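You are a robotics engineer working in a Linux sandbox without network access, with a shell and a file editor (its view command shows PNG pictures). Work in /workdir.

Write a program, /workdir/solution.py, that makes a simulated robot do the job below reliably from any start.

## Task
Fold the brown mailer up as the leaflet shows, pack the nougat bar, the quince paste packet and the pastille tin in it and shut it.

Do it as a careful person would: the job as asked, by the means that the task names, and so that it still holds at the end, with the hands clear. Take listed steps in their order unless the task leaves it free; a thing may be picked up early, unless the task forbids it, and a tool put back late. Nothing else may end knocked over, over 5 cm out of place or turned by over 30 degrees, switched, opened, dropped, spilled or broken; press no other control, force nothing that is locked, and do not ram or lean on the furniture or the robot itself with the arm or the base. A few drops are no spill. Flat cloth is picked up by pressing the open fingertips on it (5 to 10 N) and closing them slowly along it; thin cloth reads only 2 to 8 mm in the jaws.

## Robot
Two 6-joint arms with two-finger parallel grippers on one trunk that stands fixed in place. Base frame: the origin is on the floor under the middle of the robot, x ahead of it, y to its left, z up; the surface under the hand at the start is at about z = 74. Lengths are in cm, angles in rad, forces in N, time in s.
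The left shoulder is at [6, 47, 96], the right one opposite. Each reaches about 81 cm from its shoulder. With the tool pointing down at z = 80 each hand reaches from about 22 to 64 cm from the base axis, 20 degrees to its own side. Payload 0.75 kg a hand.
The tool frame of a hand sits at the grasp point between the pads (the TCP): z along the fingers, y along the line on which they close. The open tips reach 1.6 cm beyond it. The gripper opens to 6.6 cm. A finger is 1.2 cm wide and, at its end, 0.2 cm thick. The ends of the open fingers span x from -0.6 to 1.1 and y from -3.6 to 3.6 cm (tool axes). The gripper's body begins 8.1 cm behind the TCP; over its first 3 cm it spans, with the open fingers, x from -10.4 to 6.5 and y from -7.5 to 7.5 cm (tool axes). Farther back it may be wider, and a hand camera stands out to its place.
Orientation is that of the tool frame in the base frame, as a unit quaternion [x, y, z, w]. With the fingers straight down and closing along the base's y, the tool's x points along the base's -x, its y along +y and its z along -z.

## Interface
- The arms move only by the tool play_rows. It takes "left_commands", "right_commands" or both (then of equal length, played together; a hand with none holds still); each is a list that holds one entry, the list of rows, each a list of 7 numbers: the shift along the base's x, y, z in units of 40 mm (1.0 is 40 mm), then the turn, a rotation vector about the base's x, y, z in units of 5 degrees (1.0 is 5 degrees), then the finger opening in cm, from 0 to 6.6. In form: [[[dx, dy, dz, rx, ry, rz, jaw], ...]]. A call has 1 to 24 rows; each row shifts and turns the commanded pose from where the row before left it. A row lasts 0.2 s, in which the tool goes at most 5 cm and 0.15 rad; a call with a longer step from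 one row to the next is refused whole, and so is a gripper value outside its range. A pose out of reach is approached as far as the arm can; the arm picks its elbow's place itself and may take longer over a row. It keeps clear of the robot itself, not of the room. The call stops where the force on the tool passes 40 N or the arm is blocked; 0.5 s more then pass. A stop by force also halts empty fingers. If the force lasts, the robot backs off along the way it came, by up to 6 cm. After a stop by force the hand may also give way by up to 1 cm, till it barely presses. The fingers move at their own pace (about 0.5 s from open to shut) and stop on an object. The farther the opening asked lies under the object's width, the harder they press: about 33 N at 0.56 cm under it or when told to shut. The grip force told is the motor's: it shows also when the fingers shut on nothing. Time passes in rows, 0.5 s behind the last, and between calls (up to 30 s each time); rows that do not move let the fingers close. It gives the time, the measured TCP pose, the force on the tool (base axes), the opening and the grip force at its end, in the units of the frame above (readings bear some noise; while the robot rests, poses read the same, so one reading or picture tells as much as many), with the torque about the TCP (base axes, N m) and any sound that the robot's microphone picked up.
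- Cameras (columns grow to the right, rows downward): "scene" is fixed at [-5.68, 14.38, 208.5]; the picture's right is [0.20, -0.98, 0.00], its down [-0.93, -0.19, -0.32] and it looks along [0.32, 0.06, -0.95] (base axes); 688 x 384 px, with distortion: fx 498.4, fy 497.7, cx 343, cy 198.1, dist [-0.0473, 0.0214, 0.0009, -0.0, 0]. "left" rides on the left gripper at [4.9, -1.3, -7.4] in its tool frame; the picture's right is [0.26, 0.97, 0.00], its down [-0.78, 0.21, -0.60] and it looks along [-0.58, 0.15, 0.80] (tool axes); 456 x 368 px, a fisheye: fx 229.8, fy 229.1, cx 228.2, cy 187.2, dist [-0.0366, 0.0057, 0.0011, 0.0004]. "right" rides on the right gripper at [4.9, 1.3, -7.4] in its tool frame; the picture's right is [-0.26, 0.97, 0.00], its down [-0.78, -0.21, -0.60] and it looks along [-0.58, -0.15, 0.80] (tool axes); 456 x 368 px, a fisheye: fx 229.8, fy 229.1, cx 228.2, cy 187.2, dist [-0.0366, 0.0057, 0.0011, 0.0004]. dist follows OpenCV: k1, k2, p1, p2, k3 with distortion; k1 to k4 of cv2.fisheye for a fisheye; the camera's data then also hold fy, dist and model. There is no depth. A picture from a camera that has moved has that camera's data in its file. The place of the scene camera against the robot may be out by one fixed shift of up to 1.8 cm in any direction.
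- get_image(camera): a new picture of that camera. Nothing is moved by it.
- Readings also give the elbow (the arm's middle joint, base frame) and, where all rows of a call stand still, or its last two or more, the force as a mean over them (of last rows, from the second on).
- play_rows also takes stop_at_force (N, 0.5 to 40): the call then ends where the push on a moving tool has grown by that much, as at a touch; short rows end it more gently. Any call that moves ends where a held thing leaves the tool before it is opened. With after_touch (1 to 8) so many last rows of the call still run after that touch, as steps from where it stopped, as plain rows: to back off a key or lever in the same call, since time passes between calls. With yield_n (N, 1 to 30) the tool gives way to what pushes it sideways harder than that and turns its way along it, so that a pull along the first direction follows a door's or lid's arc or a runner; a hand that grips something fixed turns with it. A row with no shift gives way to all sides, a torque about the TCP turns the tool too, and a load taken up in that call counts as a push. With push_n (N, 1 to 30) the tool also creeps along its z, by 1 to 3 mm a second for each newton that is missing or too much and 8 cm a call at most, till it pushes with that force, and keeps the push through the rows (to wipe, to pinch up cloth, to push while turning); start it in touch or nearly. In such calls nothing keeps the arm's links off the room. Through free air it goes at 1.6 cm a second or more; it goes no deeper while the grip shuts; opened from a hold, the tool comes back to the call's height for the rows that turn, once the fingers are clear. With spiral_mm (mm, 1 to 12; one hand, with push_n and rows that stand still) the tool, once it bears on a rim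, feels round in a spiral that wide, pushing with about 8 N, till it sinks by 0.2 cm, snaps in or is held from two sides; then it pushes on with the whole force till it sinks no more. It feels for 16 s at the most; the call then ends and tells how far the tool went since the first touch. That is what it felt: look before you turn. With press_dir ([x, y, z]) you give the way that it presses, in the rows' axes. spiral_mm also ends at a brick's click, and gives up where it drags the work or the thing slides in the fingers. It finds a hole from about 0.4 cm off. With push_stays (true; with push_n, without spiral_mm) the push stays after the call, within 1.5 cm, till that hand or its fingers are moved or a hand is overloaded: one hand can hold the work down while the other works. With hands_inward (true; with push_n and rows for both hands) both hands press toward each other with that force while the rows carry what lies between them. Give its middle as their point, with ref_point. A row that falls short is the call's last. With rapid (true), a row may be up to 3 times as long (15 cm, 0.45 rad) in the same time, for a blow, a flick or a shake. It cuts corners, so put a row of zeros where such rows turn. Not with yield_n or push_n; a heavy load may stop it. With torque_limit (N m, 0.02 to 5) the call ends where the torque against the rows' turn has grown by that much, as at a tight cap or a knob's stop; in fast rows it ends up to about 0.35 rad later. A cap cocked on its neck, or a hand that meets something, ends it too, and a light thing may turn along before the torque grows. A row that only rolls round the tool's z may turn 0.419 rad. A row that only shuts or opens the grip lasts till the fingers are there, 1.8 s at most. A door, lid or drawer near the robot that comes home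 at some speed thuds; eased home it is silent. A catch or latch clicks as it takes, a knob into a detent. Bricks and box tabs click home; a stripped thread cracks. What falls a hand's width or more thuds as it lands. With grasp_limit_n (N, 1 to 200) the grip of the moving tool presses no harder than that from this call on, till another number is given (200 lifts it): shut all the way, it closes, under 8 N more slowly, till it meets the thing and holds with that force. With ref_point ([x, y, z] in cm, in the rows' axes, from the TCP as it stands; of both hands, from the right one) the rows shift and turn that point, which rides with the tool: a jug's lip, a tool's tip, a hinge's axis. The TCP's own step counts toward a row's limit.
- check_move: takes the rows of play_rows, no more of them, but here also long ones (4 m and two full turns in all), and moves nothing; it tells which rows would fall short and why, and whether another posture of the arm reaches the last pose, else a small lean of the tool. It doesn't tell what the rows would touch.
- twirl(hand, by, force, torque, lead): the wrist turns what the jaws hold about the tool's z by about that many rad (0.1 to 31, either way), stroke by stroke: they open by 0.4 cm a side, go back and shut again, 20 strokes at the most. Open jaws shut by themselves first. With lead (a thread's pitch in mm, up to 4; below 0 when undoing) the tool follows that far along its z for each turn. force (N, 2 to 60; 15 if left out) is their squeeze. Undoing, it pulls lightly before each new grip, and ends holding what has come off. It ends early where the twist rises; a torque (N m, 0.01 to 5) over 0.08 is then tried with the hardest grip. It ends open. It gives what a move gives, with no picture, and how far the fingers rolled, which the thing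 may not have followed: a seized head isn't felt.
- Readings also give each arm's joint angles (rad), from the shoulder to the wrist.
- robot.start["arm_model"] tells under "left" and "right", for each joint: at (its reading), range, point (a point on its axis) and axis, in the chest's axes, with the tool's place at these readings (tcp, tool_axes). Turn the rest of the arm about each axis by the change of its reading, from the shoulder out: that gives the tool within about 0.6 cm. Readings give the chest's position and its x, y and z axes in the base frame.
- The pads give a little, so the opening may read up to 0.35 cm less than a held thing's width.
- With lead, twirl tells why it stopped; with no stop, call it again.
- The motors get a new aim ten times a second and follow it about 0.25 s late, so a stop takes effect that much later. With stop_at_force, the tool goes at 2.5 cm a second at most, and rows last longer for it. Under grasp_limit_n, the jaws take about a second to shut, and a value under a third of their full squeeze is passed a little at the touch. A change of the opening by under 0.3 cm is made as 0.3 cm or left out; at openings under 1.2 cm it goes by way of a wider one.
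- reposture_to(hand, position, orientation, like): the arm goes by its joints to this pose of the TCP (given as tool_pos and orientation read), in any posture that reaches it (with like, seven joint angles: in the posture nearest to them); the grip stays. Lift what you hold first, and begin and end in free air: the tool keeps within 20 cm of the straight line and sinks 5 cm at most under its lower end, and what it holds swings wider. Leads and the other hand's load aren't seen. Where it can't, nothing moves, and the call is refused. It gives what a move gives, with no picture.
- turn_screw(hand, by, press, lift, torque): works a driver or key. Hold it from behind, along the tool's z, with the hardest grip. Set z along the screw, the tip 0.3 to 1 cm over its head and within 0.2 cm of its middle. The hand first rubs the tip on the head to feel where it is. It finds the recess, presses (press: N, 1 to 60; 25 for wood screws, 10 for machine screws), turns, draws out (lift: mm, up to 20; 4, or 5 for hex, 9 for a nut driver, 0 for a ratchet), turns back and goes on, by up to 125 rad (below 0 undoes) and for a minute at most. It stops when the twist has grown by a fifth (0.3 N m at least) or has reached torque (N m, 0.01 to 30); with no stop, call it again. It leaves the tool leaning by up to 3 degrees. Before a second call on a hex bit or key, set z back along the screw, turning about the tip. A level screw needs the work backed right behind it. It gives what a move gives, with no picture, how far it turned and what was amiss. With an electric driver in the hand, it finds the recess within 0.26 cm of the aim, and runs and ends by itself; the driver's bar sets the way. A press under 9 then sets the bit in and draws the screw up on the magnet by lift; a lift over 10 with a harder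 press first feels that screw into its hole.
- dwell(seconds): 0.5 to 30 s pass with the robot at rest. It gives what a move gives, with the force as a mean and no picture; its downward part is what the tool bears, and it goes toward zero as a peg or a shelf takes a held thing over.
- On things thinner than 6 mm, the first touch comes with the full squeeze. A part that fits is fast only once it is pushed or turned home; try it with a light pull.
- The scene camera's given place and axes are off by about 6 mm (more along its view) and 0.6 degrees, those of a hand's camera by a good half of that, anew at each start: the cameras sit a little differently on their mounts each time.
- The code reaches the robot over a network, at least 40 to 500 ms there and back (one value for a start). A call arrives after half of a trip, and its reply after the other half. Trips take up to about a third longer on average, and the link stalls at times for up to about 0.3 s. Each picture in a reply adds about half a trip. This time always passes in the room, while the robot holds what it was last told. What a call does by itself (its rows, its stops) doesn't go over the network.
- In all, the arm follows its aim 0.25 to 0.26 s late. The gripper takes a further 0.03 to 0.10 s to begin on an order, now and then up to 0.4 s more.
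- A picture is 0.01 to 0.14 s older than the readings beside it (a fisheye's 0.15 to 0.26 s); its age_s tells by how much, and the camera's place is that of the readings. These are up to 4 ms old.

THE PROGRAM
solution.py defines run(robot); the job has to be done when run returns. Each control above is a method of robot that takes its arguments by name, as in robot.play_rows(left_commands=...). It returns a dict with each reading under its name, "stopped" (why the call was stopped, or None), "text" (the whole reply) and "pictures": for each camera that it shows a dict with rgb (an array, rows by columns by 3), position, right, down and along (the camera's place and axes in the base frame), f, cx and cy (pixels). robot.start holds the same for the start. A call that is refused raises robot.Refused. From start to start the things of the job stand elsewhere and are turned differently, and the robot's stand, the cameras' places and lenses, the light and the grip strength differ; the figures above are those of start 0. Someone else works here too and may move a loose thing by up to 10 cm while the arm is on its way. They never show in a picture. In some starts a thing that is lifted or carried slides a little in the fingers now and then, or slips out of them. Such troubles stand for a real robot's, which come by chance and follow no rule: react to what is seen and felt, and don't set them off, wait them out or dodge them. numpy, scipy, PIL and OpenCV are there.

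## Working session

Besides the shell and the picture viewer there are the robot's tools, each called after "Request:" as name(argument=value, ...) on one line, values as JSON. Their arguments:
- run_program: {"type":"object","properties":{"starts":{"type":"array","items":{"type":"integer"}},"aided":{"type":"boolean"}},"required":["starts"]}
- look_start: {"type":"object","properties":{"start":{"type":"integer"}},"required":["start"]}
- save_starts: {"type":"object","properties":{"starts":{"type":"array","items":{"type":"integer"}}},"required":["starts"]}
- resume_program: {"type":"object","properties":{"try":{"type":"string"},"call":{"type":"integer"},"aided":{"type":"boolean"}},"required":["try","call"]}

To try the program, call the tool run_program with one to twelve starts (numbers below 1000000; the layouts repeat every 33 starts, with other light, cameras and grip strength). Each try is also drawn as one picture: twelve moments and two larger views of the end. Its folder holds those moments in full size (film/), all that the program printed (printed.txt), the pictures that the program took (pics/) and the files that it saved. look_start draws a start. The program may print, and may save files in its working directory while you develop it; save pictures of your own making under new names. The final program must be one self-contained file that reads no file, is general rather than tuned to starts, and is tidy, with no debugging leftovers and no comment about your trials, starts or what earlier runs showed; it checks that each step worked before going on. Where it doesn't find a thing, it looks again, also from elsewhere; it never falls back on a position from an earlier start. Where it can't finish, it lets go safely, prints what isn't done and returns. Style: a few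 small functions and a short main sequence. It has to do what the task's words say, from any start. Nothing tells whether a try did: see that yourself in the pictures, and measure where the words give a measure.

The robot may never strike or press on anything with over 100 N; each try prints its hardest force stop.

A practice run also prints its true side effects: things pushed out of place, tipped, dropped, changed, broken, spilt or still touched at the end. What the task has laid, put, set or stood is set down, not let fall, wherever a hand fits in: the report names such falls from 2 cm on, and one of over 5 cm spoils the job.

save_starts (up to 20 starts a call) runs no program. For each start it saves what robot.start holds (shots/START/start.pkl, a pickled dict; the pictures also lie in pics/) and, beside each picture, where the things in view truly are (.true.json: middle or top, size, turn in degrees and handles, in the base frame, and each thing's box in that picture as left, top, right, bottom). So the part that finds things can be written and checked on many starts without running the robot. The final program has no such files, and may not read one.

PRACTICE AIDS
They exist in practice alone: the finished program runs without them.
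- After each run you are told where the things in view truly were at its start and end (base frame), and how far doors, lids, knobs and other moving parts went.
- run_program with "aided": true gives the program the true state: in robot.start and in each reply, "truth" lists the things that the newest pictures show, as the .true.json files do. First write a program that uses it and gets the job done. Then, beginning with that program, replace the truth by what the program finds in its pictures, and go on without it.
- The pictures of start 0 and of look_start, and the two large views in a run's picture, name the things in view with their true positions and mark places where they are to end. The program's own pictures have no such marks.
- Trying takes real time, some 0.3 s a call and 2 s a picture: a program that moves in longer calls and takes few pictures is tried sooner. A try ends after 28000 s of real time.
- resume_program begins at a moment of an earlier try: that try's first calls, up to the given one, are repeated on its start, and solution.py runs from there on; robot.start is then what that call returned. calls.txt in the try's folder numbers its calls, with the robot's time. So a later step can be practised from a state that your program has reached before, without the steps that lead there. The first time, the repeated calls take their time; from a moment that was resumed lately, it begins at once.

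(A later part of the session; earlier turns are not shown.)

Request:
run_program(starts=[34,37,43,63,16,54,58,62,64,98,73,33], aided=true)

```text
start 34: the program ran to its end; ended at 1288 s after 603 calls; force stops 1, the hardest at 40 N; side effects: none; picture: runs/043_start34/film.png
truly, at the start (base frame, cm): brown mailer middle [29.4, -6.2, 74.1], turned -148.0 degrees; nougat bar middle [44.1, 13.2, 74.8], turned -145.0 degrees; brown mailer inside top [29.6, -6.6, 74.3], turned -148.0 degrees; quince paste packet middle [31.8, -39.4, 74.8], turned -62.0 degrees; pastille tin middle [55.1, -9.8, 74.8], turned -98.0 degrees; brown mailer tuck flap middle [43.3, -28.2, 74.1], turned to -0.0 degrees (shut 90.0, open 0.0); brown mailer lid middle [38.8, -21.2, 74.1], turned to -0.0 degrees (shut 90.0, open 0.0); brown mailer left front ear middle [34.4, 7.3, 74.1], turned to -0.0 degrees (shut 90.0, open 0.0); brown mailer right lid wing middle [29.9, -26.8, 74.1], turned to 0.0 degrees (shut 90.0, open 0.0); brown mailer left outer wall middle [40.0, 0.5, 74.1], turned to -0.0 degrees (shut 90.0, open 0.0); brown mailer left lid wing middle [47.8, -15.5, 74.1], turned to 0.0 degrees (shut 90.0, open 0.0); brown mailer left wall top middle [43.1, 2.4, 74.1], turned to 0.0 degrees (shut 90.0, open 0.0); brown mailer left inner wall middle [46.0, 4.3, 74.1], turned to 0.0 degrees (shut 90.0, open 0.0); brown mailer front wall middle [24.6, 1.3, 74.1], turned to 0.0 degrees (shut 90.0, open 0.0); brown mailer back wall middle [34.2, -13.8, 74.1], turned to -0.0 degrees (shut 90.0, open 0.0); brown mailer right back ear middle [24.4, -19.8, 74.1], turned to 0.0 degrees (shut 90.0, open 0.0)
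truly, at the end (base frame, cm): brown mailer middle [33.9, -1.3, 74.1], turned -94.0 degrees; brown mailer right wall top middle [33.3, -10.2, 80.6], turned to 93.7 degrees (shut 90.0, open 0.0); brown mailer left wall top middle [34.5, 7.7, 80.6], turned to 93.0 degrees (shut 90.0, open 0.0); brown mailer right outer wall middle [33.3, -10.6, 77.4], turned to 89.6 degrees (shut 90.0, open 0.0); brown mailer left outer wall middle [34.6, 8.1, 77.4], turned to 89.6 degrees (shut 90.0, open 0.0); brown mailer right inner wall middle [33.3, -9.9, 77.4], turned to 85.6 degrees (shut 90.0, open 0.0); brown mailer left inner wall middle [34.5, 7.4, 77.4], turned to 86.3 degrees (shut 90.0, open 0.0); brown mailer right lid wing middle [33.5, -8.9, 78.1], turned to 103.3 degrees (shut 90.0, open 0.0); brown mailer left lid wing middle [34.6, 6.4, 78.1], turned to 103.1 degrees (shut 90.0, open 0.0); brown mailer lid middle [34.0, -1.3, 80.4], turned to 91.2 degrees (shut 90.0, open 0.0); brown mailer tuck flap middle [28.5, -0.9, 77.3], turned to 88.4 degrees (shut 90.0, open 0.0); brown mailer front wall middle [28.2, -0.9, 77.4], turned to 89.2 degrees (shut 90.0, open 0.0); brown mailer back wall middle [39.5, -1.6, 77.4], turned to 91.2 degrees (shut 90.0, open 0.0)
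truly, parts that move: brown mailer tuck flap turns from 90 (shut) to 0 (open) degrees: -0 at the start, -0 to 114.4 on the way, 88.4 at the end; brown mailer lid turns from 90 (shut) to 0 (open) degrees: -0 at the start, -80.2 to 91.3 on the way, 91.2 at the end; brown mailer left front ear turns from 90 (shut) to 0 (open) degrees: -0 at the start, -31.6 to 156.1 on the way, 89.5 at the end; brown mailer right lid wing turns from 90 (shut) to 0 (open) degrees: 0 at the start, 0 to 172 on the way, 103.3 at the end; brown mailer left outer wall turns from 90 (shut) to 0 (open) degrees: -0 at the start, -0 to 90.5 on the way, 89.6 at the end; brown mailer left lid wing turns from 90 (shut) to 0 (open) degrees: 0 at the start, -3.9 to 172 on the way, 103.1 at the end; brown mailer left wall top turns from 90 (shut) to 0 (open) degrees: 0 at the start, -0.1 to 98.1 on the way, 93 at the end; brown mailer left inner wall turns from 90 (shut) to 0 (open) degrees: 0 at the start, 0 to 111.4 on the way, 86.3 at the end

start 37: the program ran to its end; ended at 1220 s after 651 calls; force stops 0; side effects: none; picture: runs/043_start37/film.png
truly, at the start (base frame, cm): brown mailer middle [31.5, -9.8, 74.1], turned -142.0 degrees; nougat bar middle [50.2, 17.8, 74.8], turned -140.0 degrees; brown mailer inside top [31.7, -10.1, 74.3], turned -142.0 degrees; quince paste packet middle [30.5, -42.0, 74.8], turned -97.0 degrees; pastille tin middle [63.2, 7.7, 74.8], turned -126.0 degrees; brown mailer tuck flap middle [47.4, -30.3, 74.1], turned to -0.0 degrees (shut 90.0, open 0.0); brown mailer lid middle [42.3, -23.7, 74.1], turned to -0.0 degrees (shut 90.0, open 0.0); brown mailer right lid wing middle [33.9, -30.2, 74.1], turned to 0.0 degrees (shut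 90.0, open 0.0); brown mailer left front ear middle [35.2, 4.2, 74.1], turned to -0.0 degrees (shut 90.0, open 0.0); brown mailer left lid wing middle [50.7, -17.2, 74.1], turned to 0.0 degrees (shut 90.0, open 0.0); brown mailer back wall middle [36.9, -16.8, 74.1], turned to -0.0 degrees (shut 90.0, open 0.0); brown mailer left outer wall middle [41.4, -2.0, 74.1], turned to -0.0 degrees (shut 90.0, open 0.0); brown mailer left wall top middle [44.3, 0.2, 74.1], turned to 0.0 degrees (shut 90.0, open 0.0); brown mailer front wall middle [26.0, -2.7, 74.1], turned to 0.0 degrees (shut 90.0, open 0.0); brown mailer right back ear middle [27.7, -23.7, 74.1], turned to 0.0 degrees (shut 90.0, open 0.0); brown mailer left inner wall middle [47.0, 2.3, 74.1], turned to 0.0 degrees (shut 90.0, open 0.0)
truly, at the end (base frame, cm): brown mailer middle [34.2, -1.3, 74.1], turned -95.0 degrees; brown mailer right wall top middle [33.4, -10.3, 80.6], turned to 93.3 degrees (shut 90.0, open 0.0); brown mailer left wall top middle [35.1, 7.7, 80.6], turned to 92.9 degrees (shut 90.0, open 0.0); brown mailer right outer wall middle [33.4, -10.6, 77.4], turned to 89.6 degrees (shut 90.0, open 0.0); brown mailer right inner wall middle [33.4, -9.9, 77.4], turned to 86.0 degrees (shut 90.0, open 0.0); brown mailer right lid wing middle [33.6, -8.9, 78.1], turned to 103.3 degrees (shut 90.0, open 0.0); brown mailer left outer wall middle [35.1, 8.0, 77.4], turned to 89.6 degrees (shut 90.0, open 0.0); brown mailer left inner wall middle [35.0, 7.3, 77.4], turned to 86.5 degrees (shut 90.0, open 0.0); brown mailer left lid wing middle [35.0, 6.3, 78.1], turned to 103.1 degrees (shut 90.0, open 0.0); brown mailer lid middle [34.2, -1.3, 80.4], turned to 91.2 degrees (shut 90.0, open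 0.0); brown mailer front wall middle [28.5, -0.7, 77.4], turned to 89.2 degrees (shut 90.0, open 0.0); brown mailer tuck flap middle [28.8, -0.8, 77.3], turned to 88.4 degrees (shut 90.0, open 0.0); brown mailer back wall middle [39.8, -1.8, 77.4], turned to 91.2 degrees (shut 90.0, open 0.0)
truly, parts that move: brown mailer tuck flap turns from 90 (shut) to 0 (open) degrees: -0 at the start, -0 to 113.2 on the way, 88.4 at the end; brown mailer lid turns from 90 (shut) to 0 (open) degrees: -0 at the start, -84.4 to 91.3 on the way, 91.2 at the end; brown mailer right lid wing turns from 90 (shut) to 0 (open) degrees: 0 at the start, 0 to 172 on the way, 103.3 at the end; brown mailer left front ear turns from 90 (shut) to 0 (open) degrees: -0 at the start, -30.5 to 159.5 on the way, 89.5 at the end; brown mailer left lid wing turns from 90 (shut) to 0 (open) degrees: 0 at the start, -3.8 to 172 on the way, 103.1 at the end; brown mailer back wall turns from 90 (shut) to 0 (open) degrees: -0 at the start, -0 to 137.2 on the way, 91.2 at the end; brown mailer left outer wall turns from 90 (shut) to 0 (open) degrees: -0 at the start, -0.1 to 90.5 on the way, 89.6 at the end; brown mailer left wall top turns from 90 (shut) to 0 (open) degrees: 0 at the start, 0 to 98.2 on the way, 92.9 at the end

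start 43: the program ran to its end; ended at 1095 s after 590 calls; force stops 0; side effects: none; picture: runs/043_start43/film.png
truly, at the start (base frame, cm): brown mailer middle [30.1, -4.1, 74.1], turned -130.0 degrees; nougat bar middle [61.1, -6.2, 74.8], turned 155.0 degrees; brown mailer inside top [30.4, -4.3, 74.3], turned -130.0 degrees; quince paste packet middle [25.0, -41.5, 74.8], turned 110.0 degrees; pastille tin middle [56.1, 4.8, 74.8], turned 66.0 degrees; brown mailer left outer wall middle [38.1, 5.6, 74.1], turned to -0.0 degrees (shut 90.0, open 0.0); brown mailer left wall top middle [40.4, 8.4, 74.1], turned to 0.0 degrees (shut 90.0, open 0.0); brown mailer left front ear middle [30.7, 10.4, 74.1], turned to -0.0 degrees (shut 90.0, open 0.0); brown mailer left back ear middle [44.2, -0.8, 74.1], turned to 0.0 degrees (shut 90.0, open 0.0); brown mailer left inner wall middle [42.7, 11.1, 74.1], turned to 0.0 degrees (shut 90.0, open 0.0); brown mailer front wall middle [23.3, 1.6, 74.1], turned to -0.0 degrees (shut 90.0, open 0.0); brown mailer back wall middle [37.0, -9.8, 74.1], turned to -0.0 degrees (shut 90.0, open 0.0); brown mailer right lid wing middle [37.0, -23.5, 74.1], turned to 0.0 degrees (shut 90.0, open 0.0); brown mailer tuck flap middle [50.1, -20.7, 74.1], turned to -0.0 degrees (shut 90.0, open 0.0); brown mailer lid middle [43.7, -15.3, 74.1], turned to -0.0 degrees (shut 90.0, open 0.0); brown mailer left lid wing middle [50.5, -7.2, 74.1], turned to 0.0 degrees (shut 90.0, open 0.0)
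truly, at the end (base frame, cm): brown mailer right wall top middle [33.7, -9.9, 80.6], turned to 93.5 degrees (shut 90.0, open 0.0); brown mailer left wall top middle [35.1, 8.0, 80.6], turned to 92.8 degrees (shut 90.0, open 0.0); brown mailer right outer wall middle [33.6, -10.3, 77.4], turned to 89.6 degrees (shut 90.0, open 0.0); brown mailer right inner wall middle [33.7, -9.6, 77.4], turned to 85.8 degrees (shut 90.0, open 0.0); brown mailer left outer wall middle [35.1, 8.4, 77.4], turned to 89.6 degrees (shut 90.0, open 0.0); brown mailer right front ear middle [30.5, -9.7, 77.3], turned to 89.5 degrees (shut 90.0, open 0.0); brown mailer right lid wing middle [33.9, -8.6, 78.1], turned to 103.3 degrees (shut 90.0, open 0.0); brown mailer left inner wall middle [35.1, 7.7, 77.4], turned to 86.5 degrees (shut 90.0, open 0.0); brown mailer left lid wing middle [35.1, 6.7, 78.1], turned to 103.1 degrees (shut 90.0, open 0.0); brown mailer lid middle [34.4, -0.9, 80.4], turned to 91.2 degrees (shut 90.0, open 0.0); brown mailer front wall middle [28.7, -0.5, 77.4], turned to 89.2 degrees (shut 90.0, open 0.0); brown mailer tuck flap middle [29.0, -0.5, 77.3], turned to 88.4 degrees (shut 90.0, open 0.0); brown mailer back wall middle [39.9, -1.4, 77.4], turned to 91.2 degrees (shut 90.0, open 0.0)
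truly, parts that move: brown mailer left outer wall turns from 90 (shut) to 0 (open) degrees: -0 at the start, -0 to 90.4 on the way, 89.6 at the end; brown mailer left wall top turns from 90 (shut) to 0 (open) degrees: 0 at the start, -0.7 to 98.2 on the way, 92.8 at the end; brown mailer left front ear turns from 90 (shut) to 0 (open) degrees: -0 at the start, -33.8 to 156.1 on the way, 89.5 at the end; brown mailer left back ear turns from 90 (shut) to 0 (open) degrees: 0 at the start, -4.9 to 164.5 on the way, 89.5 at the end; brown mailer left inner wall turns from 90 (shut) to 0 (open) degrees: 0 at the start, 0 to 109.4 on the way, 86.5 at the end; brown mailer front wall turns from 90 (shut) to 0 (open) degrees: -0 at the start, -0 to 148.4 on the way, 89.2 at the end; brown mailer back wall turns from 90 (shut) to 0 (open) degrees: -0 at the start, -0 to 137.3 on the way, 91.2 at the end; brown mailer right lid wing turns from 90 (shut) to 0 (open) degrees: 0 at the start, 0 to 172 on the way, 103.3 at the end

start 63: the program ran to its end; ended at 1132 s after 592 calls; force stops 0; side effects: none; picture: runs/043_start63/film.png
truly, at the start (base frame, cm): brown mailer middle [31.2, -11.0, 74.1], turned -159.0 degrees; nougat bar middle [62.9, 7.6, 74.8], turned 20.0 degrees; brown mailer inside top [31.3, -11.3, 74.3], turned -159.0 degrees; quince paste packet middle [24.8, -42.6, 74.8], turned -121.0 degrees; pastille tin middle [58.4, -13.0, 74.8], turned 37.0 degrees; brown mailer front wall middle [28.0, -2.7, 74.1], turned to 0.0 degrees (shut 90.0, open 0.0); brown mailer left front ear middle [38.8, 1.3, 74.1], turned to -0.0 degrees (shut 90.0, open 0.0); brown mailer right front ear middle [17.3, -6.8, 74.1], turned to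 -0.0 degrees (shut 90.0, open 0.0); brown mailer left outer wall middle [42.9, -6.5, 74.1], turned to -0.0 degrees (shut 90.0, open 0.0); brown mailer left wall top middle [46.3, -5.2, 74.1], turned to 0.0 degrees (shut 90.0, open 0.0); brown mailer right outer wall middle [19.4, -15.4, 74.1], turned to -0.0 degrees (shut 90.0, open 0.0); brown mailer back wall middle [34.3, -19.3, 74.1], turned to -0.0 degrees (shut 90.0, open 0.0); brown mailer tuck flap middle [40.4, -35.3, 74.1], turned to -0.0 degrees (shut 90.0, open 0.0); brown mailer left inner wall middle [49.6, -4.0, 74.1], turned to 0.0 degrees (shut 90.0, open 0.0); brown mailer right wall top middle [16.0, -16.7, 74.1], turned to 0.0 degrees (shut 90.0, open 0.0); brown mailer left back ear middle [45.0, -15.1, 74.1], turned to 0.0 degrees (shut 90.0, open 0.0)
truly, at the end (base frame, cm): brown mailer middle [34.3, -1.0, 74.1], turned -94.0 degrees; brown mailer right wall top middle [33.6, -10.0, 80.6], turned to 93.2 degrees (shut 90.0, open 0.0); brown mailer left wall top middle [35.0, 8.0, 80.6], turned to 93.6 degrees (shut 90.0, open 0.0); brown mailer right outer wall middle [33.6, -10.3, 77.4], turned to 89.6 degrees (shut 90.0, open 0.0); brown mailer left outer wall middle [35.0, 8.3, 77.4], turned to 89.6 degrees (shut 90.0, open 0.0); brown mailer right inner wall middle [33.7, -9.6, 77.4], turned to 86.2 degrees (shut 90.0, open 0.0); brown mailer right lid wing middle [33.8, -8.6, 78.1], turned to 103.3 degrees (shut 90.0, open 0.0); brown mailer left inner wall middle [35.0, 7.6, 77.4], turned to 85.8 degrees (shut 90.0, open 0.0); brown mailer right front ear middle [30.5, -9.8, 77.3], turned to 89.5 degrees (shut 90.0, open 0.0); brown mailer left lid wing middle [35.0, 6.6, 78.1],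 turned to 103.1 degrees (shut 90.0, open 0.0); brown mailer lid middle [34.3, -1.0, 80.4], turned to 91.2 degrees (shut 90.0, open 0.0); brown mailer front wall middle [28.6, -0.6, 77.4], turned to 89.2 degrees (shut 90.0, open 0.0); brown mailer tuck flap middle [28.9, -0.6, 77.3], turned to 88.4 degrees (shut 90.0, open 0.0); brown mailer back wall middle [39.9, -1.4, 77.4], turned to 91.2 degrees (shut 90.0, open 0.0)
truly, parts that move: brown mailer front wall turns from 90 (shut) to 0 (open) degrees: 0 at the start, 0 to 152.1 on the way, 89.2 at the end; brown mailer left front ear turns from 90 (shut) to 0 (open) degrees: -0 at the start, -48.4 to 158.3 on the way, 89.5 at the end; brown mailer right front ear turns from 90 (shut) to 0 (open) degrees: -0 at the start, -48.4 to 164.3 on the way, 89.5 at the end; brown mailer left outer wall turns from 90 (shut) to 0 (open) degrees: -0 at the start, -0 to 90.4 on the way, 89.6 at the end; brown mailer left wall top turns from 90 (shut) to 0 (open) degrees: 0 at the start, 0 to 98.1 on the way, 93.6 at the end; brown mailer right outer wall turns from 90 (shut) to 0 (open) degrees: -0 at the start, -0 to 91.7 on the way, 89.6 at the end; brown mailer back wall turns from 90 (shut) to 0 (open) degrees: -0 at the start, -0 to 135.1 on the way, 91.2 at the end; brown mailer tuck flap turns from 90 (shut) to 0 (open) degrees: -0 at the start, -0 to 115 on the way, 88.4 at the end

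start 16: the program ran to its end; ended at 929 s after 473 calls; force stops 0; side effects: treat box left back ear is still touched; treat box left dust is still touched; picture: runs/043_start16/film.png
truly, at the start (base frame, cm): brown mailer middle [26.8, 9.8, 74.1], turned -114.0 degrees; nougat bar middle [38.2, 50.1, 74.8], turned -70.0 degrees; brown mailer inside top [27.2, 9.6, 74.3], turned -114.0 degrees; quince paste packet middle [44.3, -15.2, 74.8], turned 159.0 degrees; pastille tin middle [40.8, 35.6, 74.8], turned 130.0 degrees; brown mailer right back ear middle [30.1, -4.3, 74.1], turned to 0.0 degrees (shut 90.0, open 0.0); brown mailer right outer wall middle [21.7, -1.7, 74.1], turned to -0.0 degrees (shut 90.0, open 0.0); brown mailer back wall middle [35.0, 6.1, 74.1], turned to -0.0 degrees (shut 90.0, open 0.0); brown mailer right wall top middle [20.2, -5.0, 74.1], turned to 0.0 degrees (shut 90.0, open 0.0); brown mailer right lid wing middle [38.6, -7.1, 74.1], turned to 0.0 degrees (shut 90.0, open 0.0); brown mailer right inner wall middle [18.8, -8.2, 74.1], turned to 0.0 degrees (shut 90.0, open 0.0); brown mailer lid middle [42.9, 2.6, 74.1], turned to -0.0 degrees (shut 90.0, open 0.0); brown mailer right front ear middle [14.1, 2.9, 74.1], turned to -0.0 degrees (shut 90.0, open 0.0); brown mailer left inner wall middle [34.9, 27.8, 74.1], turned to 0.0 degrees (shut 90.0, open 0.0); brown mailer front wall middle [18.7, 13.4, 74.1], turned to 0.0 degrees (shut 90.0, open 0.0); brown mailer left wall top middle [33.4, 24.5, 74.1], turned to 0.0 degrees (shut 90.0, open 0.0)
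truly, at the end (base frame, cm): brown mailer middle [38.7, 6.7, 75.8], turned -81.0 degrees; nougat bar middle [38.2, 50.1, 74.8], turned -70.0 degrees; brown mailer inside top [39.1, 6.7, 76.0], turned -81.0 degrees; quince paste packet middle [48.3, -22.3, 74.8], turned -179.0 degrees; pastille tin middle [40.8, 35.6, 74.8], turned 130.0 degrees; brown mailer left back ear middle [43.1, 18.3, 80.9], turned to -2.2 degrees (shut 90.0, open 0.0); brown mailer left lid wing middle [47.7, 16.9, 87.9], turned to 4.6 degrees (shut 90.0, open 0.0); brown mailer left outer wall middle [36.6, 18.9, 78.0], turned to 0.2 degrees (shut 90.0, open 0.0); brown mailer back wall middle [44.9, 7.1, 79.1], turned to 80.5 degrees (shut 90.0, open 0.0); brown mailer left wall top middle [36.1, 22.4, 78.7], turned to 0.2 degrees (shut 90.0, open 0.0); brown mailer lid middle [49.5, 6.7, 85.9], turned to -38.4 degrees (shut 90.0, open 0.0); brown mailer left inner wall middle [35.5, 25.5, 80.3], turned to 18.6 degrees (shut 90.0, open 0.0); brown mailer left front ear middle [30.3, 16.2, 80.7], turned to -14.9 degrees (shut 90.0, open 0.0); brown mailer right inner wall middle [40.6, -5.2, 80.5], turned to 68.4 degrees (shut 90.0, open 0.0); brown mailer right wall top middle [41.0, -7.7, 78.4], turned to 40.0 degrees (shut 90.0, open 0.0); brown mailer front wall middle [32.8, 5.1, 78.9], turned to 82.7 degrees (shut 90.0, open 0.0)
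truly, parts that move: brown mailer right back ear turns from 90 (shut) to 0 (open) degrees: 0 at the start, -3.5 to 158.1 on the way, 87.6 at the end; brown mailer right outer wall turns from 90 (shut) to 0 (open) degrees: -0 at the start, -0 to 90.6 on the way, 46 at the end; brown mailer back wall turns from 90 (shut) to 0 (open) degrees: -0 at the start, -0 to 136.4 on the way, 80.5 at the end; brown mailer right wall top turns from 90 (shut) to 0 (open) degrees: 0 at the start, -0.1 to 77.8 on the way, 40 at the end; brown mailer right lid wing turns from 90 (shut) to 0 (open) degrees: 0 at the start, -3.6 to 41.9 on the way, 2.2 at the end; brown mailer right inner wall turns from 90 (shut) to 0 (open) degrees: 0 at the start, 0 to 116 on the way, 68.4 at the end; brown mailer lid turns from 90 (shut) to 0 (open) degrees: -0 at the start, -81.8 to 0.9 on the way, -38.4 at the end; brown mailer right front ear turns from 90 (shut) to 0 (open) degrees: -0 at the start, -31.8 to 169.9 on the way, 89.5 at the end

start 54: the program ran to its end; ended at 1026 s after 503 calls; force stops 0; side effects: none; picture: runs/043_start54/film.png
truly, at the start (base frame, cm): brown mailer middle [29.7, 8.6, 74.1], turned -73.0 degrees; nougat bar middle [25.4, 48.2, 74.8], turned 92.0 degrees; brown mailer inside top [30.1, 8.7, 74.3], turned -73.0 degrees; quince paste packet middle [50.8, -12.9, 74.8], turned 6.0 degrees; pastille tin middle [43.3, 46.4, 74.8], turned 168.0 degrees; brown mailer front wall middle [21.2, 5.9, 74.1], turned to 0.0 degrees (shut 90.0, open 0.0); brown mailer right outer wall middle [33.5, -3.4, 74.1], turned to -0.0 degrees (shut 90.0, open 0.0); brown mailer right front ear middle [24.8, -5.0, 74.1], turned to -0.0 degrees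 (shut 90.0, open 0.0); brown mailer back wall middle [38.2, 11.2, 74.1], turned to -0.0 degrees (shut 90.0, open 0.0); brown mailer right wall top middle [34.5, -6.9, 74.1], turned to 0.0 degrees (shut 90.0, open 0.0); brown mailer right back ear middle [41.5, 0.2, 74.1], turned to 0.0 degrees (shut 90.0, open 0.0); brown mailer right inner wall middle [35.6, -10.2, 74.1], turned to 0.0 degrees (shut 90.0, open 0.0); brown mailer left front ear middle [17.9, 17.0, 74.1], turned to -0.0 degrees (shut 90.0, open 0.0); brown mailer left outer wall middle [26.0, 20.6, 74.1], turned to -0.0 degrees (shut 90.0, open 0.0); brown mailer left back ear middle [34.7, 22.2, 74.1], turned to 0.0 degrees (shut 90.0, open 0.0); brown mailer left wall top middle [24.9, 24.0, 74.1], turned to 0.0 degrees (shut 90.0, open 0.0)
truly, at the end (base frame, cm): brown mailer middle [33.3, -1.4, 74.1], turned -94.0 degrees; brown mailer left wall top middle [34.0, 7.6, 80.6], turned to 93.7 degrees (shut 90.0, open 0.0); brown mailer right wall top middle [32.6, -10.4, 80.6], turned to 93.4 degrees (shut 90.0, open 0.0); brown mailer right outer wall middle [32.6, -10.7, 77.4], turned to 89.6 degrees (shut 90.0, open 0.0); brown mailer left outer wall middle [34.0, 8.0, 77.4], turned to 89.6 degrees (shut 90.0, open 0.0); brown mailer right inner wall middle [32.7, -10.0, 77.4], turned to 85.9 degrees (shut 90.0, open 0.0); brown mailer left inner wall middle [33.9, 7.2, 77.4], turned to 85.7 degrees (shut 90.0, open 0.0); brown mailer right lid wing middle [32.8, -9.0, 78.1], turned to 103.2 degrees (shut 90.0, open 0.0); brown mailer left lid wing middle [34.0, 6.3, 78.1], turned to 103.1 degrees (shut 90.0, open 0.0); brown mailer lid middle [33.3, -1.4, 80.4], turned to 91.2 degrees (shut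 90.0, open 0.0); brown mailer tuck flap middle [27.9, -1.0, 77.3], turned to 88.4 degrees (shut 90.0, open 0.0); brown mailer front wall middle [27.6, -1.0, 77.4], turned to 89.2 degrees (shut 90.0, open 0.0); brown mailer back wall middle [38.9, -1.8, 77.4], turned to 91.2 degrees (shut 90.0, open 0.0)
truly, parts that move: brown mailer front wall turns from 90 (shut) to 0 (open) degrees: 0 at the start, 0 to 149.7 on the way, 89.2 at the end; brown mailer right outer wall turns from 90 (shut) to 0 (open) degrees: -0 at the start, -0 to 92.1 on the way, 89.6 at the end; brown mailer right front ear turns from 90 (shut) to 0 (open) degrees: -0 at the start, -39.3 to 165 on the way, 89.5 at the end; brown mailer back wall turns from 90 (shut) to 0 (open) degrees: -0 at the start, -0 to 137.1 on the way, 91.2 at the end; brown mailer right wall top turns from 90 (shut) to 0 (open) degrees: 0 at the start, -0.2 to 94.7 on the way, 93.4 at the end; brown mailer right back ear turns from 90 (shut) to 0 (open) degrees: 0 at the start, -4.6 to 172 on the way, 89.5 at the end; brown mailer right inner wall turns from 90 (shut) to 0 (open) degrees: 0 at the start, 0 to 109.9 on the way, 85.9 at the end; brown mailer left front ear turns from 90 (shut) to 0 (open) degrees: -0 at the start, -39.3 to 154.3 on the way, 89.5 at the end

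start 58: the program ran to its end; ended at 862 s after 469 calls; force stops 0; side effects: none; picture: runs/043_start58/film.png
truly, at the start (base frame, cm): brown mailer middle [28.0, 14.6, 74.1], turned -117.0 degrees; nougat bar middle [36.3, 46.7, 74.8], turned 1.0 degrees; brown mailer inside top [28.3, 14.4, 74.3], turned -117.0 degrees; quince paste packet middle [40.2, -22.1, 74.8], turned -68.0 degrees; pastille tin middle [49.4, 37.3, 74.8], turned -124.0 degrees; brown mailer right back ear middle [30.5, 0.4, 74.1], turned to 0.0 degrees (shut 90.0, open 0.0); brown mailer right outer wall middle [22.2, 3.4, 74.1], turned to -0.0 degrees (shut 90.0, open 0.0); brown mailer right wall top middle [20.5, 0.2, 74.1], turned to 0.0 degrees (shut 90.0, open 0.0); brown mailer back wall middle [35.9, 10.5, 74.1], turned to -0.0 degrees (shut 90.0, open 0.0); brown mailer right inner wall middle [18.9, -2.9, 74.1], turned to 0.0 degrees (shut 90.0, open 0.0); brown mailer right lid wing middle [38.8, -2.9, 74.1], turned to 0.0 degrees (shut 90.0, open 0.0); brown mailer right front ear middle [14.9, 8.4, 74.1], turned to -0.0 degrees (shut 90.0, open 0.0); brown mailer lid middle [43.6, 6.5, 74.1], turned to -0.0 degrees (shut 90.0, open 0.0); brown mailer front wall middle [20.1, 18.7, 74.1], turned to 0.0 degrees (shut 90.0, open 0.0); brown mailer left back ear middle [41.0, 20.8, 74.1], turned to 0.0 degrees (shut 90.0, open 0.0); brown mailer left outer wall middle [33.7, 25.8, 74.1], turned to -0.0 degrees (shut 90.0, open 0.0)
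truly, at the end (base frame, cm): brown mailer middle [31.6, -4.2, 74.1], turned -100.0 degrees; nougat bar middle [31.8, -4.0, 75.1], turned 80.0 degrees; brown mailer inside top [32.0, -4.3, 74.3], turned -100.0 degrees; quince paste packet middle [31.9, -4.0, 76.7], turned -100.0 degrees; pastille tin middle [32.0, -4.1, 78.3], turned 80.0 degrees; brown mailer left wall top middle [33.3, 4.6, 80.6], turned to 92.9 degrees (shut 90.0, open 0.0); brown mailer left lid wing middle [42.4, 4.6, 85.0], turned to 3.6 degrees (shut 90.0, open 0.0); brown mailer right lid wing middle [38.7, -16.3, 84.9], turned to 2.1 degrees (shut 90.0, open 0.0); brown mailer right wall top middle [30.0, -13.1, 80.7], turned to 86.9 degrees (shut 90.0, open 0.0); brown mailer left outer wall middle [33.3, 5.0, 77.4], turned to 89.6 degrees (shut 90.0, open 0.0); brown mailer right outer wall middle [30.0, -13.4, 77.4], turned to 89.6 degrees (shut 90.0, open 0.0); brown mailer left inner wall middle [33.2, 4.3, 77.4], turned to 86.4 degrees (shut 90.0, open 0.0); brown mailer left front ear middle [30.1, 5.2, 77.3], turned to 89.5 degrees (shut 90.0, open 0.0); brown mailer right inner wall middle [30.1, -12.7, 77.5], turned to 92.5 degrees (shut 90.0, open 0.0); brown mailer right front ear middle [26.9, -12.5, 77.3], turned to 89.5 degrees (shut 90.0, open 0.0); brown mailer right back ear middle [33.1, -13.7, 77.2], turned to 89.5 degrees (shut 90.0, open 0.0)
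truly, parts that move: brown mailer right back ear turns from 90 (shut) to 0 (open) degrees: 0 at the start, -3.7 to 169.5 on the way, 89.5 at the end; brown mailer right outer wall turns from 90 (shut) to 0 (open) degrees: -0 at the start, -0 to 92.1 on the way, 89.6 at the end; brown mailer right wall top turns from 90 (shut) to 0 (open) degrees: 0 at the start, -0.1 to 88.1 on the way, 86.9 at the end; brown mailer back wall turns from 90 (shut) to 0 (open) degrees: -0 at the start, -0 to 136.5 on the way, 90.4 at the end; brown mailer right inner wall turns from 90 (shut) to 0 (open) degrees: 0 at the start, 0 to 110.2 on the way, 92.5 at the end; brown mailer right lid wing turns from 90 (shut) to 0 (open) degrees: 0 at the start, -2.5 to 38.2 on the way, 2.1 at the end; brown mailer right front ear turns from 90 (shut) to 0 (open) degrees: -0 at the start, -38.3 to 165.3 on the way, 89.5 at the end; brown mailer lid turns from 90 (shut) to 0 (open) degrees: -0 at the start, -82.8 to 0.8 on the way, -40.4 at the end

start 62: the program ran to its end; ended at 820 s after 438 calls; force stops 1, the hardest at 40 N; side effects: none; picture: runs/043_start62/film.png
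truly, at the start (base frame, cm): brown mailer middle [26.0, 20.1, 74.1], turned -93.0 degrees; nougat bar middle [34.6, 47.3, 74.8], turned 14.0 degrees; brown mailer inside top [26.4, 20.1, 74.3], turned -93.0 degrees; quince paste packet middle [33.5, -14.2, 74.8], turned 14.0 degrees; pastille tin middle [41.6, 39.1, 74.8], turned -162.0 degrees; brown mailer right wall top middle [25.1, 4.0, 74.1], turned to 0.0 degrees (shut 90.0, open 0.0); brown mailer right inner wall middle [24.9, 0.5, 74.1], turned to 0.0 degrees (shut 90.0, open 0.0); brown mailer right outer wall middle [25.3, 7.6, 74.1], turned to -0.0 degrees (shut 90.0, open 0.0); brown mailer right back ear middle [34.1, 8.2, 74.1], turned to 0.0 degrees (shut 90.0, open 0.0); brown mailer right front ear middle [16.6, 9.2, 74.1], turned to -0.0 degrees (shut 90.0, open 0.0); brown mailer right lid wing middle [43.1, 8.5, 74.1], turned to 0.0 degrees (shut 90.0, open 0.0); brown mailer back wall middle [34.9, 19.6, 74.1], turned to -0.0 degrees (shut 90.0, open 0.0); brown mailer front wall middle [17.2, 20.7, 74.1], turned to 0.0 degrees (shut 90.0, open 0.0); brown mailer lid middle [43.7, 19.1, 74.1], turned to -0.0 degrees (shut 90.0, open 0.0); leaflet middle [64.5, 46.5, 87.3], turned -85.0 degrees; brown mailer left back ear middle [35.5, 31.1, 74.1], turned to 0.0 degrees (shut 90.0, open 0.0)
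truly, at the end (base frame, cm): brown mailer middle [33.7, -0.6, 74.1], turned -91.0 degrees; nougat bar middle [34.1, -0.6, 75.1], turned 89.0 degrees; brown mailer inside top [34.1, -0.6, 74.3], turned -91.0 degrees; quince paste packet middle [48.2, -23.4, 74.8], turned 180.0 degrees; pastille tin middle [41.9, 38.0, 74.8], turned -164.0 degrees; brown mailer right wall top middle [33.5, -9.6, 80.6], turned to 93.2 degrees (shut 90.0, open 0.0); brown mailer right lid wing middle [43.0, -11.4, 84.7], turned to 2.2 degrees (shut 90.0, open 0.0); brown mailer left lid wing middle [43.3, 9.8, 84.7], turned to 1.0 degrees (shut 90.0, open 0.0); brown mailer left wall top middle [33.8, 8.4, 80.6], turned to 93.1 degrees (shut 90.0, open 0.0); brown mailer right outer wall middle [33.5, -10.0, 77.4], turned to 89.6 degrees (shut 90.0, open 0.0); brown mailer right front ear middle [30.4, -9.6, 77.3], turned to 89.5 degrees (shut 90.0, open 0.0); brown mailer right inner wall middle [33.6, -9.2, 77.4], turned to 86.1 degrees (shut 90.0, open 0.0); brown mailer right back ear middle [36.7, -9.7, 77.3], turned to 89.5 degrees (shut 90.0, open 0.0); brown mailer left outer wall middle [33.8, 8.8, 77.4], turned to 89.6 degrees (shut 90.0, open 0.0); brown mailer left inner wall middle [33.8, 8.0, 77.4], turned to 86.2 degrees (shut 90.0, open 0.0); brown mailer left front ear middle [30.7, 8.5, 77.3], turned to 89.5 degrees (shut 90.0, open 0.0)
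truly, parts that move: brown mailer right wall top turns from 90 (shut) to 0 (open) degrees: 0 at the start, -0.4 to 94.5 on the way, 93.2 at the end; brown mailer right inner wall turns from 90 (shut) to 0 (open) degrees: 0 at the start, 0 to 111.3 on the way, 86.1 at the end; brown mailer right outer wall turns from 90 (shut) to 0 (open) degrees: -0 at the start, -0 to 92.9 on the way, 89.6 at the end; brown mailer right back ear turns from 90 (shut) to 0 (open) degrees: 0 at the start, -4.8 to 172 on the way, 89.5 at the end; brown mailer right front ear turns from 90 (shut) to 0 (open) degrees: -0 at the start, -32.8 to 172 on the way, 89.5 at the end; brown mailer right lid wing turns from 90 (shut) to 0 (open) degrees: 0 at the start, -2.6 to 38.6 on the way, 2.2 at the end; brown mailer back wall turns from 90 (shut) to 0 (open) degrees: -0 at the start, -0 to 137.2 on the way, 89.2 at the end; brown mailer front wall turns from 90 (shut) to 0 (open) degrees: 0 at the start, 0 to 148.2 on the way, 89.3 at the end

start 64: the program ran to its end; ended at 959 s after 509 calls; force stops 2, the hardest at 40 N; side effects: none; picture: runs/043_start64/film.png
truly, at the start (base frame, cm): brown mailer middle [26.1, 13.1, 74.1], turned -96.0 degrees; nougat bar middle [27.1, 51.9, 74.8], turned -143.0 degrees; brown mailer inside top [26.5, 13.0, 74.3], turned -96.0 degrees; quince paste packet middle [48.2, -11.4, 74.8], turned -113.0 degrees; pastille tin middle [41.4, 35.3, 74.8], turned -69.0 degrees; brown mailer right outer wall middle [24.8, 0.6, 74.1], turned to -0.0 degrees (shut 90.0, open 0.0); brown mailer right back ear middle [33.6, 0.7, 74.1], turned to 0.0 degrees (shut 90.0, open 0.0); brown mailer right wall top middle [24.4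, -3.0, 74.1], turned to 0.0 degrees (shut 90.0, open 0.0); brown mailer right inner wall middle [24.0, -6.5, 74.1], turned to 0.0 degrees (shut 90.0, open 0.0); brown mailer right front ear middle [16.2, 2.6, 74.1], turned to -0.0 degrees (shut 90.0, open 0.0); brown mailer back wall middle [35.0, 12.1, 74.1], turned to -0.0 degrees (shut 90.0, open 0.0); brown mailer right lid wing middle [42.5, 0.7, 74.1], turned to 0.0 degrees (shut 90.0, open 0.0); brown mailer front wall middle [17.3, 14.0, 74.1], turned to 0.0 degrees (shut 90.0, open 0.0); brown mailer lid middle [43.7, 11.2, 74.1], turned to -0.0 degrees (shut 90.0, open 0.0); brown mailer left inner wall middle [28.2, 32.7, 74.1], turned to 0.0 degrees (shut 90.0, open 0.0); brown mailer left wall top middle [27.9, 29.2, 74.1], turned to 0.0 degrees (shut 90.0, open 0.0)
truly, at the end (base frame, cm): brown mailer right wall top middle [32.6, -10.5, 80.6], turned to 93.1 degrees (shut 90.0, open 0.0); brown mailer left wall top middle [34.1, 7.5, 80.6], turned to 93.1 degrees (shut 90.0, open 0.0); brown mailer right outer wall middle [32.5, -10.8, 77.4], turned to 89.6 degrees (shut 90.0, open 0.0); brown mailer left outer wall middle [34.1, 7.8, 77.4], turned to 89.6 degrees (shut 90.0, open 0.0); brown mailer right inner wall middle [32.6, -10.1, 77.4], turned to 86.2 degrees (shut 90.0, open 0.0); brown mailer right lid wing middle [32.8, -9.1, 78.1], turned to 103.2 degrees (shut 90.0, open 0.0); brown mailer left inner wall middle [34.0, 7.1, 77.4], turned to 86.2 degrees (shut 90.0, open 0.0); brown mailer left lid wing middle [34.1, 6.1, 78.1], turned to 103.1 degrees (shut 90.0, open 0.0); brown mailer lid middle [33.3, -1.5, 80.4], turned to 91.2 degrees (shut 90.0, open 0.0); brown mailer front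 wall middle [27.6, -1.0, 77.4], turned to 89.2 degrees (shut 90.0, open 0.0); brown mailer tuck flap middle [27.9, -1.0, 77.3], turned to 88.4 degrees (shut 90.0, open 0.0); brown mailer back wall middle [38.9, -2.0, 77.4], turned to 91.2 degrees (shut 90.0, open 0.0); leaflet middle [66.0, 44.1, 87.3], turned -86.0 degrees
truly, parts that move: brown mailer right outer wall turns from 90 (shut) to 0 (open) degrees: -0 at the start, -0 to 93.2 on the way, 89.6 at the end; brown mailer right back ear turns from 90 (shut) to 0 (open) degrees: 0 at the start, -5 to 172 on the way, 89.5 at the end; brown mailer right wall top turns from 90 (shut) to 0 (open) degrees: 0 at the start, -0.1 to 94.2 on the way, 93.1 at the end; brown mailer right inner wall turns from 90 (shut) to 0 (open) degrees: 0 at the start, 0 to 111.6 on the way, 86.2 at the end; brown mailer right front ear turns from 90 (shut) to 0 (open) degrees: -0 at the start, -27.9 to 169.3 on the way, 89.5 at the end; brown mailer back wall turns from 90 (shut) to 0 (open) degrees: -0 at the start, -0 to 137.4 on the way, 91.2 at the end; brown mailer right lid wing turns from 90 (shut) to 0 (open) degrees: 0 at the start, -0.3 to 172 on the way, 103.2 at the end; brown mailer front wall turns from 90 (shut) to 0 (open) degrees: 0 at the start, 0 to 146.9 on the way, 89.2 at the end

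start 98: the program ran to its end; ended at 908 s after 482 calls; force stops 0; side effects: none; picture: runs/043_start98/film.png
truly, at the start (base frame, cm): brown mailer middle [30.3, 16.0, 74.1], turned -88.0 degrees; nougat bar middle [40.1, 52.9, 74.8], turned 121.0 degrees; brown mailer inside top [30.7, 16.0, 74.3], turned -88.0 degrees; quince paste packet middle [39.1, -16.5, 74.8], turned -90.0 degrees; pastille tin middle [45.9, 36.6, 74.8], turned 72.0 degrees; brown mailer right wall top middle [30.8, -0.2, 74.1], turned to 0.0 degrees (shut 90.0, open 0.0); brown mailer right outer wall middle [30.7, 3.4, 74.1], turned to -0.0 degrees (shut 90.0, open 0.0); brown mailer right inner wall middle [30.9, -3.7, 74.1], turned to 0.0 degrees (shut 90.0, open 0.0); brown mailer right front ear middle [21.9, 4.3, 74.1], turned to -0.0 degrees (shut 90.0, open 0.0); brown mailer right back ear middle [39.4, 4.8, 74.1], turned to 0.0 degrees (shut 90.0, open 0.0); brown mailer front wall middle [21.5, 15.8, 74.1], turned to 0.0 degrees (shut 90.0, open 0.0); brown mailer back wall middle [39.2, 16.3, 74.1], turned to -0.0 degrees (shut 90.0, open 0.0); brown mailer right lid wing middle [48.3, 6.0, 74.1], turned to 0.0 degrees (shut 90.0, open 0.0); brown mailer left inner wall middle [29.7, 35.7, 74.1], turned to 0.0 degrees (shut 90.0, open 0.0); brown mailer left wall top middle [29.8, 32.2, 74.1], turned to 0.0 degrees (shut 90.0, open 0.0); brown mailer lid middle [48.0, 16.6, 74.1], turned to -0.0 degrees (shut 90.0, open 0.0)
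truly, at the end (base frame, cm): brown mailer right wall top middle [32.7, -9.9, 80.6], turned to 93.4 degrees (shut 90.0, open 0.0); brown mailer left wall top middle [34.3, 8.1, 80.6], turned to 92.9 degrees (shut 90.0, open 0.0); brown mailer right outer wall middle [32.7, -10.2, 77.4], turned to 89.6 degrees (shut 90.0, open 0.0); brown mailer right inner wall middle [32.7, -9.5, 77.4], turned to 86.0 degrees (shut 90.0, open 0.0); brown mailer left outer wall middle [34.3, 8.4, 77.4], turned to 89.6 degrees (shut 90.0, open 0.0); brown mailer right lid wing middle [32.9, -8.5, 78.1], turned to 103.3 degrees (shut 90.0, open 0.0); brown mailer left inner wall middle [34.2, 7.7, 77.4], turned to 86.4 degrees (shut 90.0, open 0.0); brown mailer left lid wing middle [34.3, 6.7, 78.1], turned to 103.1 degrees (shut 90.0, open 0.0); brown mailer lid middle [33.5, -0.9, 80.4], turned to 91.2 degrees (shut 90.0, open 0.0); brown mailer front wall middle [27.8, -0.4, 77.4], turned to 89.2 degrees (shut 90.0, open 0.0); brown mailer tuck flap middle [28.1, -0.4, 77.3], turned to 88.4 degrees (shut 90.0, open 0.0); brown mailer back wall middle [39.1, -1.4, 77.4], turned to 91.2 degrees (shut 90.0, open 0.0); leaflet middle [66.9, 46.0, 87.3], turned -93.0 degrees
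truly, parts that move: brown mailer right wall top turns from 90 (shut) to 0 (open) degrees: 0 at the start, -0.2 to 94.7 on the way, 93.4 at the end; brown mailer right outer wall turns from 90 (shut) to 0 (open) degrees: -0 at the start, -0 to 92.5 on the way, 89.6 at the end; brown mailer right inner wall turns from 90 (shut) to 0 (open) degrees: 0 at the start, 0 to 110 on the way, 86 at the end; brown mailer right front ear turns from 90 (shut) to 0 (open) degrees: -0 at the start, -30.2 to 166.4 on the way, 89.5 at the end; brown mailer right back ear turns from 90 (shut) to 0 (open) degrees: 0 at the start, -2.2 to 169.6 on the way, 89.5 at the end; brown mailer front wall turns from 90 (shut) to 0 (open) degrees: 0 at the start, 0 to 147.6 on the way, 89.2 at the end; brown mailer back wall turns from 90 (shut) to 0 (open) degrees: -0 at the start, -0 to 135.6 on the way, 91.2 at the end; brown mailer right lid wing turns from 90 (shut) to 0 (open) degrees: 0 at the start, -3.4 to 172 on the way, 103.3 at the end

start 73: the program ran to its end; ended at 965 s after 520 calls; force stops 0; side effects: none; picture: runs/043_start73/film.png
truly, at the start (base frame, cm): brown mailer middle [29.0, 13.3, 74.1], turned -61.0 degrees; nougat bar middle [36.5, 42.9, 74.8], turned -31.0 degrees; brown mailer inside top [29.4, 13.5, 74.3], turned -61.0 degrees; quince paste packet middle [35.9, -23.2, 74.8], turned 156.0 degrees; pastille tin middle [35.1, 57.7, 74.8], turned 106.0 degrees; brown mailer right front ear middle [26.9, -1.0, 74.1], turned to -0.0 degrees (shut 90.0, open 0.0); brown mailer right outer wall middle [35.1, 2.2, 74.1], turned to -0.0 degrees (shut 90.0, open 0.0); brown mailer right wall top middle [36.8, -0.9, 74.1], turned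 to 0.0 degrees (shut 90.0, open 0.0); brown mailer front wall middle [21.2, 9.0, 74.1], turned to 0.0 degrees (shut 90.0, open 0.0); brown mailer right inner wall middle [38.5, -4.0, 74.1], turned to 0.0 degrees (shut 90.0, open 0.0); brown mailer right back ear middle [42.2, 7.4, 74.1], turned to 0.0 degrees (shut 90.0, open 0.0); brown mailer back wall middle [36.8, 17.6, 74.1], turned to -0.0 degrees (shut 90.0, open 0.0); brown mailer left front ear middle [15.8, 19.2, 74.1], turned to -0.0 degrees (shut 90.0, open 0.0); brown mailer left back ear middle [31.2, 27.6, 74.1], turned to 0.0 degrees (shut 90.0, open 0.0); brown mailer left lid wing middle [39.4, 31.1, 74.1], turned to 0.0 degrees (shut 90.0, open 0.0); brown mailer left outer wall middle [23.0, 24.3, 74.1], turned to -0.0 degrees (shut 90.0, open 0.0)
truly, at the end (base frame, cm): brown mailer left wall top middle [33.3, 7.6, 80.6], turned to 93.0 degrees (shut 90.0, open 0.0); brown mailer right wall top middle [32.4, -10.5, 80.6], turned to 93.1 degrees (shut 90.0, open 0.0); brown mailer right outer wall middle [32.3, -10.8, 77.4], turned to 89.6 degrees (shut 90.0, open 0.0); brown mailer left outer wall middle [33.4, 7.9, 77.4], turned to 89.6 degrees (shut 90.0, open 0.0); brown mailer right inner wall middle [32.4, -10.1, 77.4], turned to 86.3 degrees (shut 90.0, open 0.0); brown mailer left inner wall middle [33.3, 7.2, 77.4], turned to 86.4 degrees (shut 90.0, open 0.0); brown mailer right lid wing middle [32.5, -9.1, 78.1], turned to 103.2 degrees (shut 90.0, open 0.0); brown mailer left lid wing middle [33.4, 6.2, 78.1], turned to 103.1 degrees (shut 90.0, open 0.0); brown mailer lid middle [32.9, -1.5, 80.4], turned to 91.2 degrees (shut 90.0, open 0.0); brown mailer tuck flap middle [27.5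, -1.2, 77.3], turned to 88.4 degrees (shut 90.0, open 0.0); brown mailer front wall middle [27.2, -1.1, 77.4], turned to 89.2 degrees (shut 90.0, open 0.0); brown mailer back wall middle [38.4, -1.8, 77.4], turned to 91.2 degrees (shut 90.0, open 0.0); leaflet middle [66.5, 45.5, 87.3], turned -89.0 degrees
truly, parts that move: brown mailer right front ear turns from 90 (shut) to 0 (open) degrees: -0 at the start, -31 to 162.2 on the way, 89.5 at the end; brown mailer right outer wall turns from 90 (shut) to 0 (open) degrees: -0 at the start, -0 to 91 on the way, 89.6 at the end; brown mailer right wall top turns from 90 (shut) to 0 (open) degrees: 0 at the start, 0 to 94.8 on the way, 93.1 at the end; brown mailer front wall turns from 90 (shut) to 0 (open) degrees: 0 at the start, 0 to 147.8 on the way, 89.2 at the end; brown mailer right inner wall turns from 90 (shut) to 0 (open) degrees: 0 at the start, 0 to 111.1 on the way, 86.3 at the end; brown mailer right back ear turns from 90 (shut) to 0 (open) degrees: 0 at the start, -3.4 to 172 on the way, 89.5 at the end; brown mailer back wall turns from 90 (shut) to 0 (open) degrees: -0 at the start, -0 to 136.3 on the way, 91.2 at the end; brown mailer left front ear turns from 90 (shut) to 0 (open) degrees: -0 at the start, -31 to 158.3 on the way, 89.5 at the end

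start 33: the program ran to its end; ended at 856 s after 473 calls; force stops 0; side effects: treat box left back ear is still touched; treat box left dust is still touched; picture: runs/043_start33/film.png
truly, at the start (base frame, cm): brown mailer middle [30.6, 9.8, 74.1], turned -79.0 degrees; nougat bar middle [44.0, 35.9, 74.8], turned -155.0 degrees; brown mailer inside top [31.0, 9.8, 74.3], turned -79.0 degrees; quince paste packet middle [44.6, -9.4, 74.8], turned -15.0 degrees; pastille tin middle [41.0, 47.5, 74.8], turned -3.0 degrees; brown mailer right outer wall middle [33.0, -2.6, 74.1], turned to -0.0 degrees (shut 90.0, open 0.0); brown mailer right front ear middle [24.2, -3.2, 74.1], turned to -0.0 degrees (shut 90.0, open 0.0); brown mailer front wall middle [21.9, 8.1, 74.1], turned to 0.0 degrees (shut 90.0, open 0.0); brown mailer right wall top middle [33.7, -6.1, 74.1], turned to 0.0 degrees (shut 90.0, open 0.0); brown mailer right back ear middle [41.4, 0.1, 74.1], turned to 0.0 degrees (shut 90.0, open 0.0); brown mailer right inner wall middle [34.3, -9.6, 74.1], turned to 0.0 degrees (shut 90.0, open 0.0); brown mailer back wall middle [39.4, 11.4, 74.1], turned to -0.0 degrees (shut 90.0, open 0.0); brown mailer left front ear middle [19.9, 19.4, 74.1], turned to -0.0 degrees (shut 90.0, open 0.0); brown mailer left outer wall middle [28.3, 22.1, 74.1], turned to -0.0 degrees (shut 90.0, open 0.0); brown mailer right lid wing middle [50.0, 2.7, 74.1], turned to 0.0 degrees (shut 90.0, open 0.0); brown mailer left inner wall middle [27.0, 29.1, 74.1], turned to 0.0 degrees (shut 90.0, open 0.0)
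truly, at the end (base frame, cm): brown mailer middle [39.8, 6.6, 75.9], turned -78.0 degrees; nougat bar middle [44.0, 35.9, 74.8], turned -155.0 degrees; brown mailer inside top [40.2, 6.7, 76.0], turned -78.0 degrees; quince paste packet middle [49.0, -23.4, 74.8], turned -1.0 degrees; pastille tin middle [41.0, 47.5, 74.8], turned -3.0 degrees; brown mailer left back ear middle [43.6, 18.5, 81.0], turned to -2.1 degrees (shut 90.0, open 0.0); brown mailer left lid wing middle [48.3, 17.2, 87.9], turned to 4.2 degrees (shut 90.0, open 0.0); brown mailer left outer wall middle [37.2, 18.7, 78.2], turned to 0.1 degrees (shut 90.0, open 0.0); brown mailer back wall middle [45.9, 7.4, 79.1], turned to 81.0 degrees (shut 90.0, open 0.0); brown mailer left wall top middle [36.4, 22.2, 78.8], turned to 0.1 degrees (shut 90.0, open 0.0); brown mailer lid middle [50.6, 7.1, 85.9], turned to -38.9 degrees (shut 90.0, open 0.0); brown mailer left inner wall middle [35.8, 25.2, 80.5], turned to 19.1 degrees (shut 90.0, open 0.0); brown mailer left front ear middle [30.9, 15.5, 80.8], turned to -22.3 degrees (shut 90.0, open 0.0); brown mailer right inner wall middle [42.5, -5.8, 80.1], turned to 70.3 degrees (shut 90.0, open 0.0); brown mailer front wall middle [34.1, 4.8, 79.0], turned to 85.5 degrees (shut 90.0, open 0.0); brown mailer right wall top middle [43.0, -8.0, 77.7], turned to 39.1 degrees (shut 90.0, open 0.0)
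truly, parts that move: brown mailer right outer wall turns from 90 (shut) to 0 (open) degrees: -0 at the start, -0 to 93.9 on the way, 38.4 at the end; brown mailer right front ear turns from 90 (shut) to 0 (open) degrees: -0 at the start, -47.8 to 171.2 on the way, 90.9 at the end; brown mailer front wall turns from 90 (shut) to 0 (open) degrees: 0 at the start, 0 to 151.9 on the way, 85.5 at the end; brown mailer right wall top turns from 90 (shut) to 0 (open) degrees: 0 at the start, -0.3 to 74.3 on the way, 39.1 at the end; brown mailer right back ear turns from 90 (shut) to 0 (open) degrees: 0 at the start, -5.4 to 164.1 on the way, 87.4 at the end; brown mailer right inner wall turns from 90 (shut) to 0 (open) degrees: 0 at the start, 0 to 118.6 on the way, 70.3 at the end; brown mailer back wall turns from 90 (shut) to 0 (open) degrees: -0 at the start, -0 to 137.6 on the way, 81 at the end; brown mailer left front ear turns from 90 (shut) to 0 (open) degrees: -0 at the start, -47.8 to -0 on the way, -22.3 at the end
```

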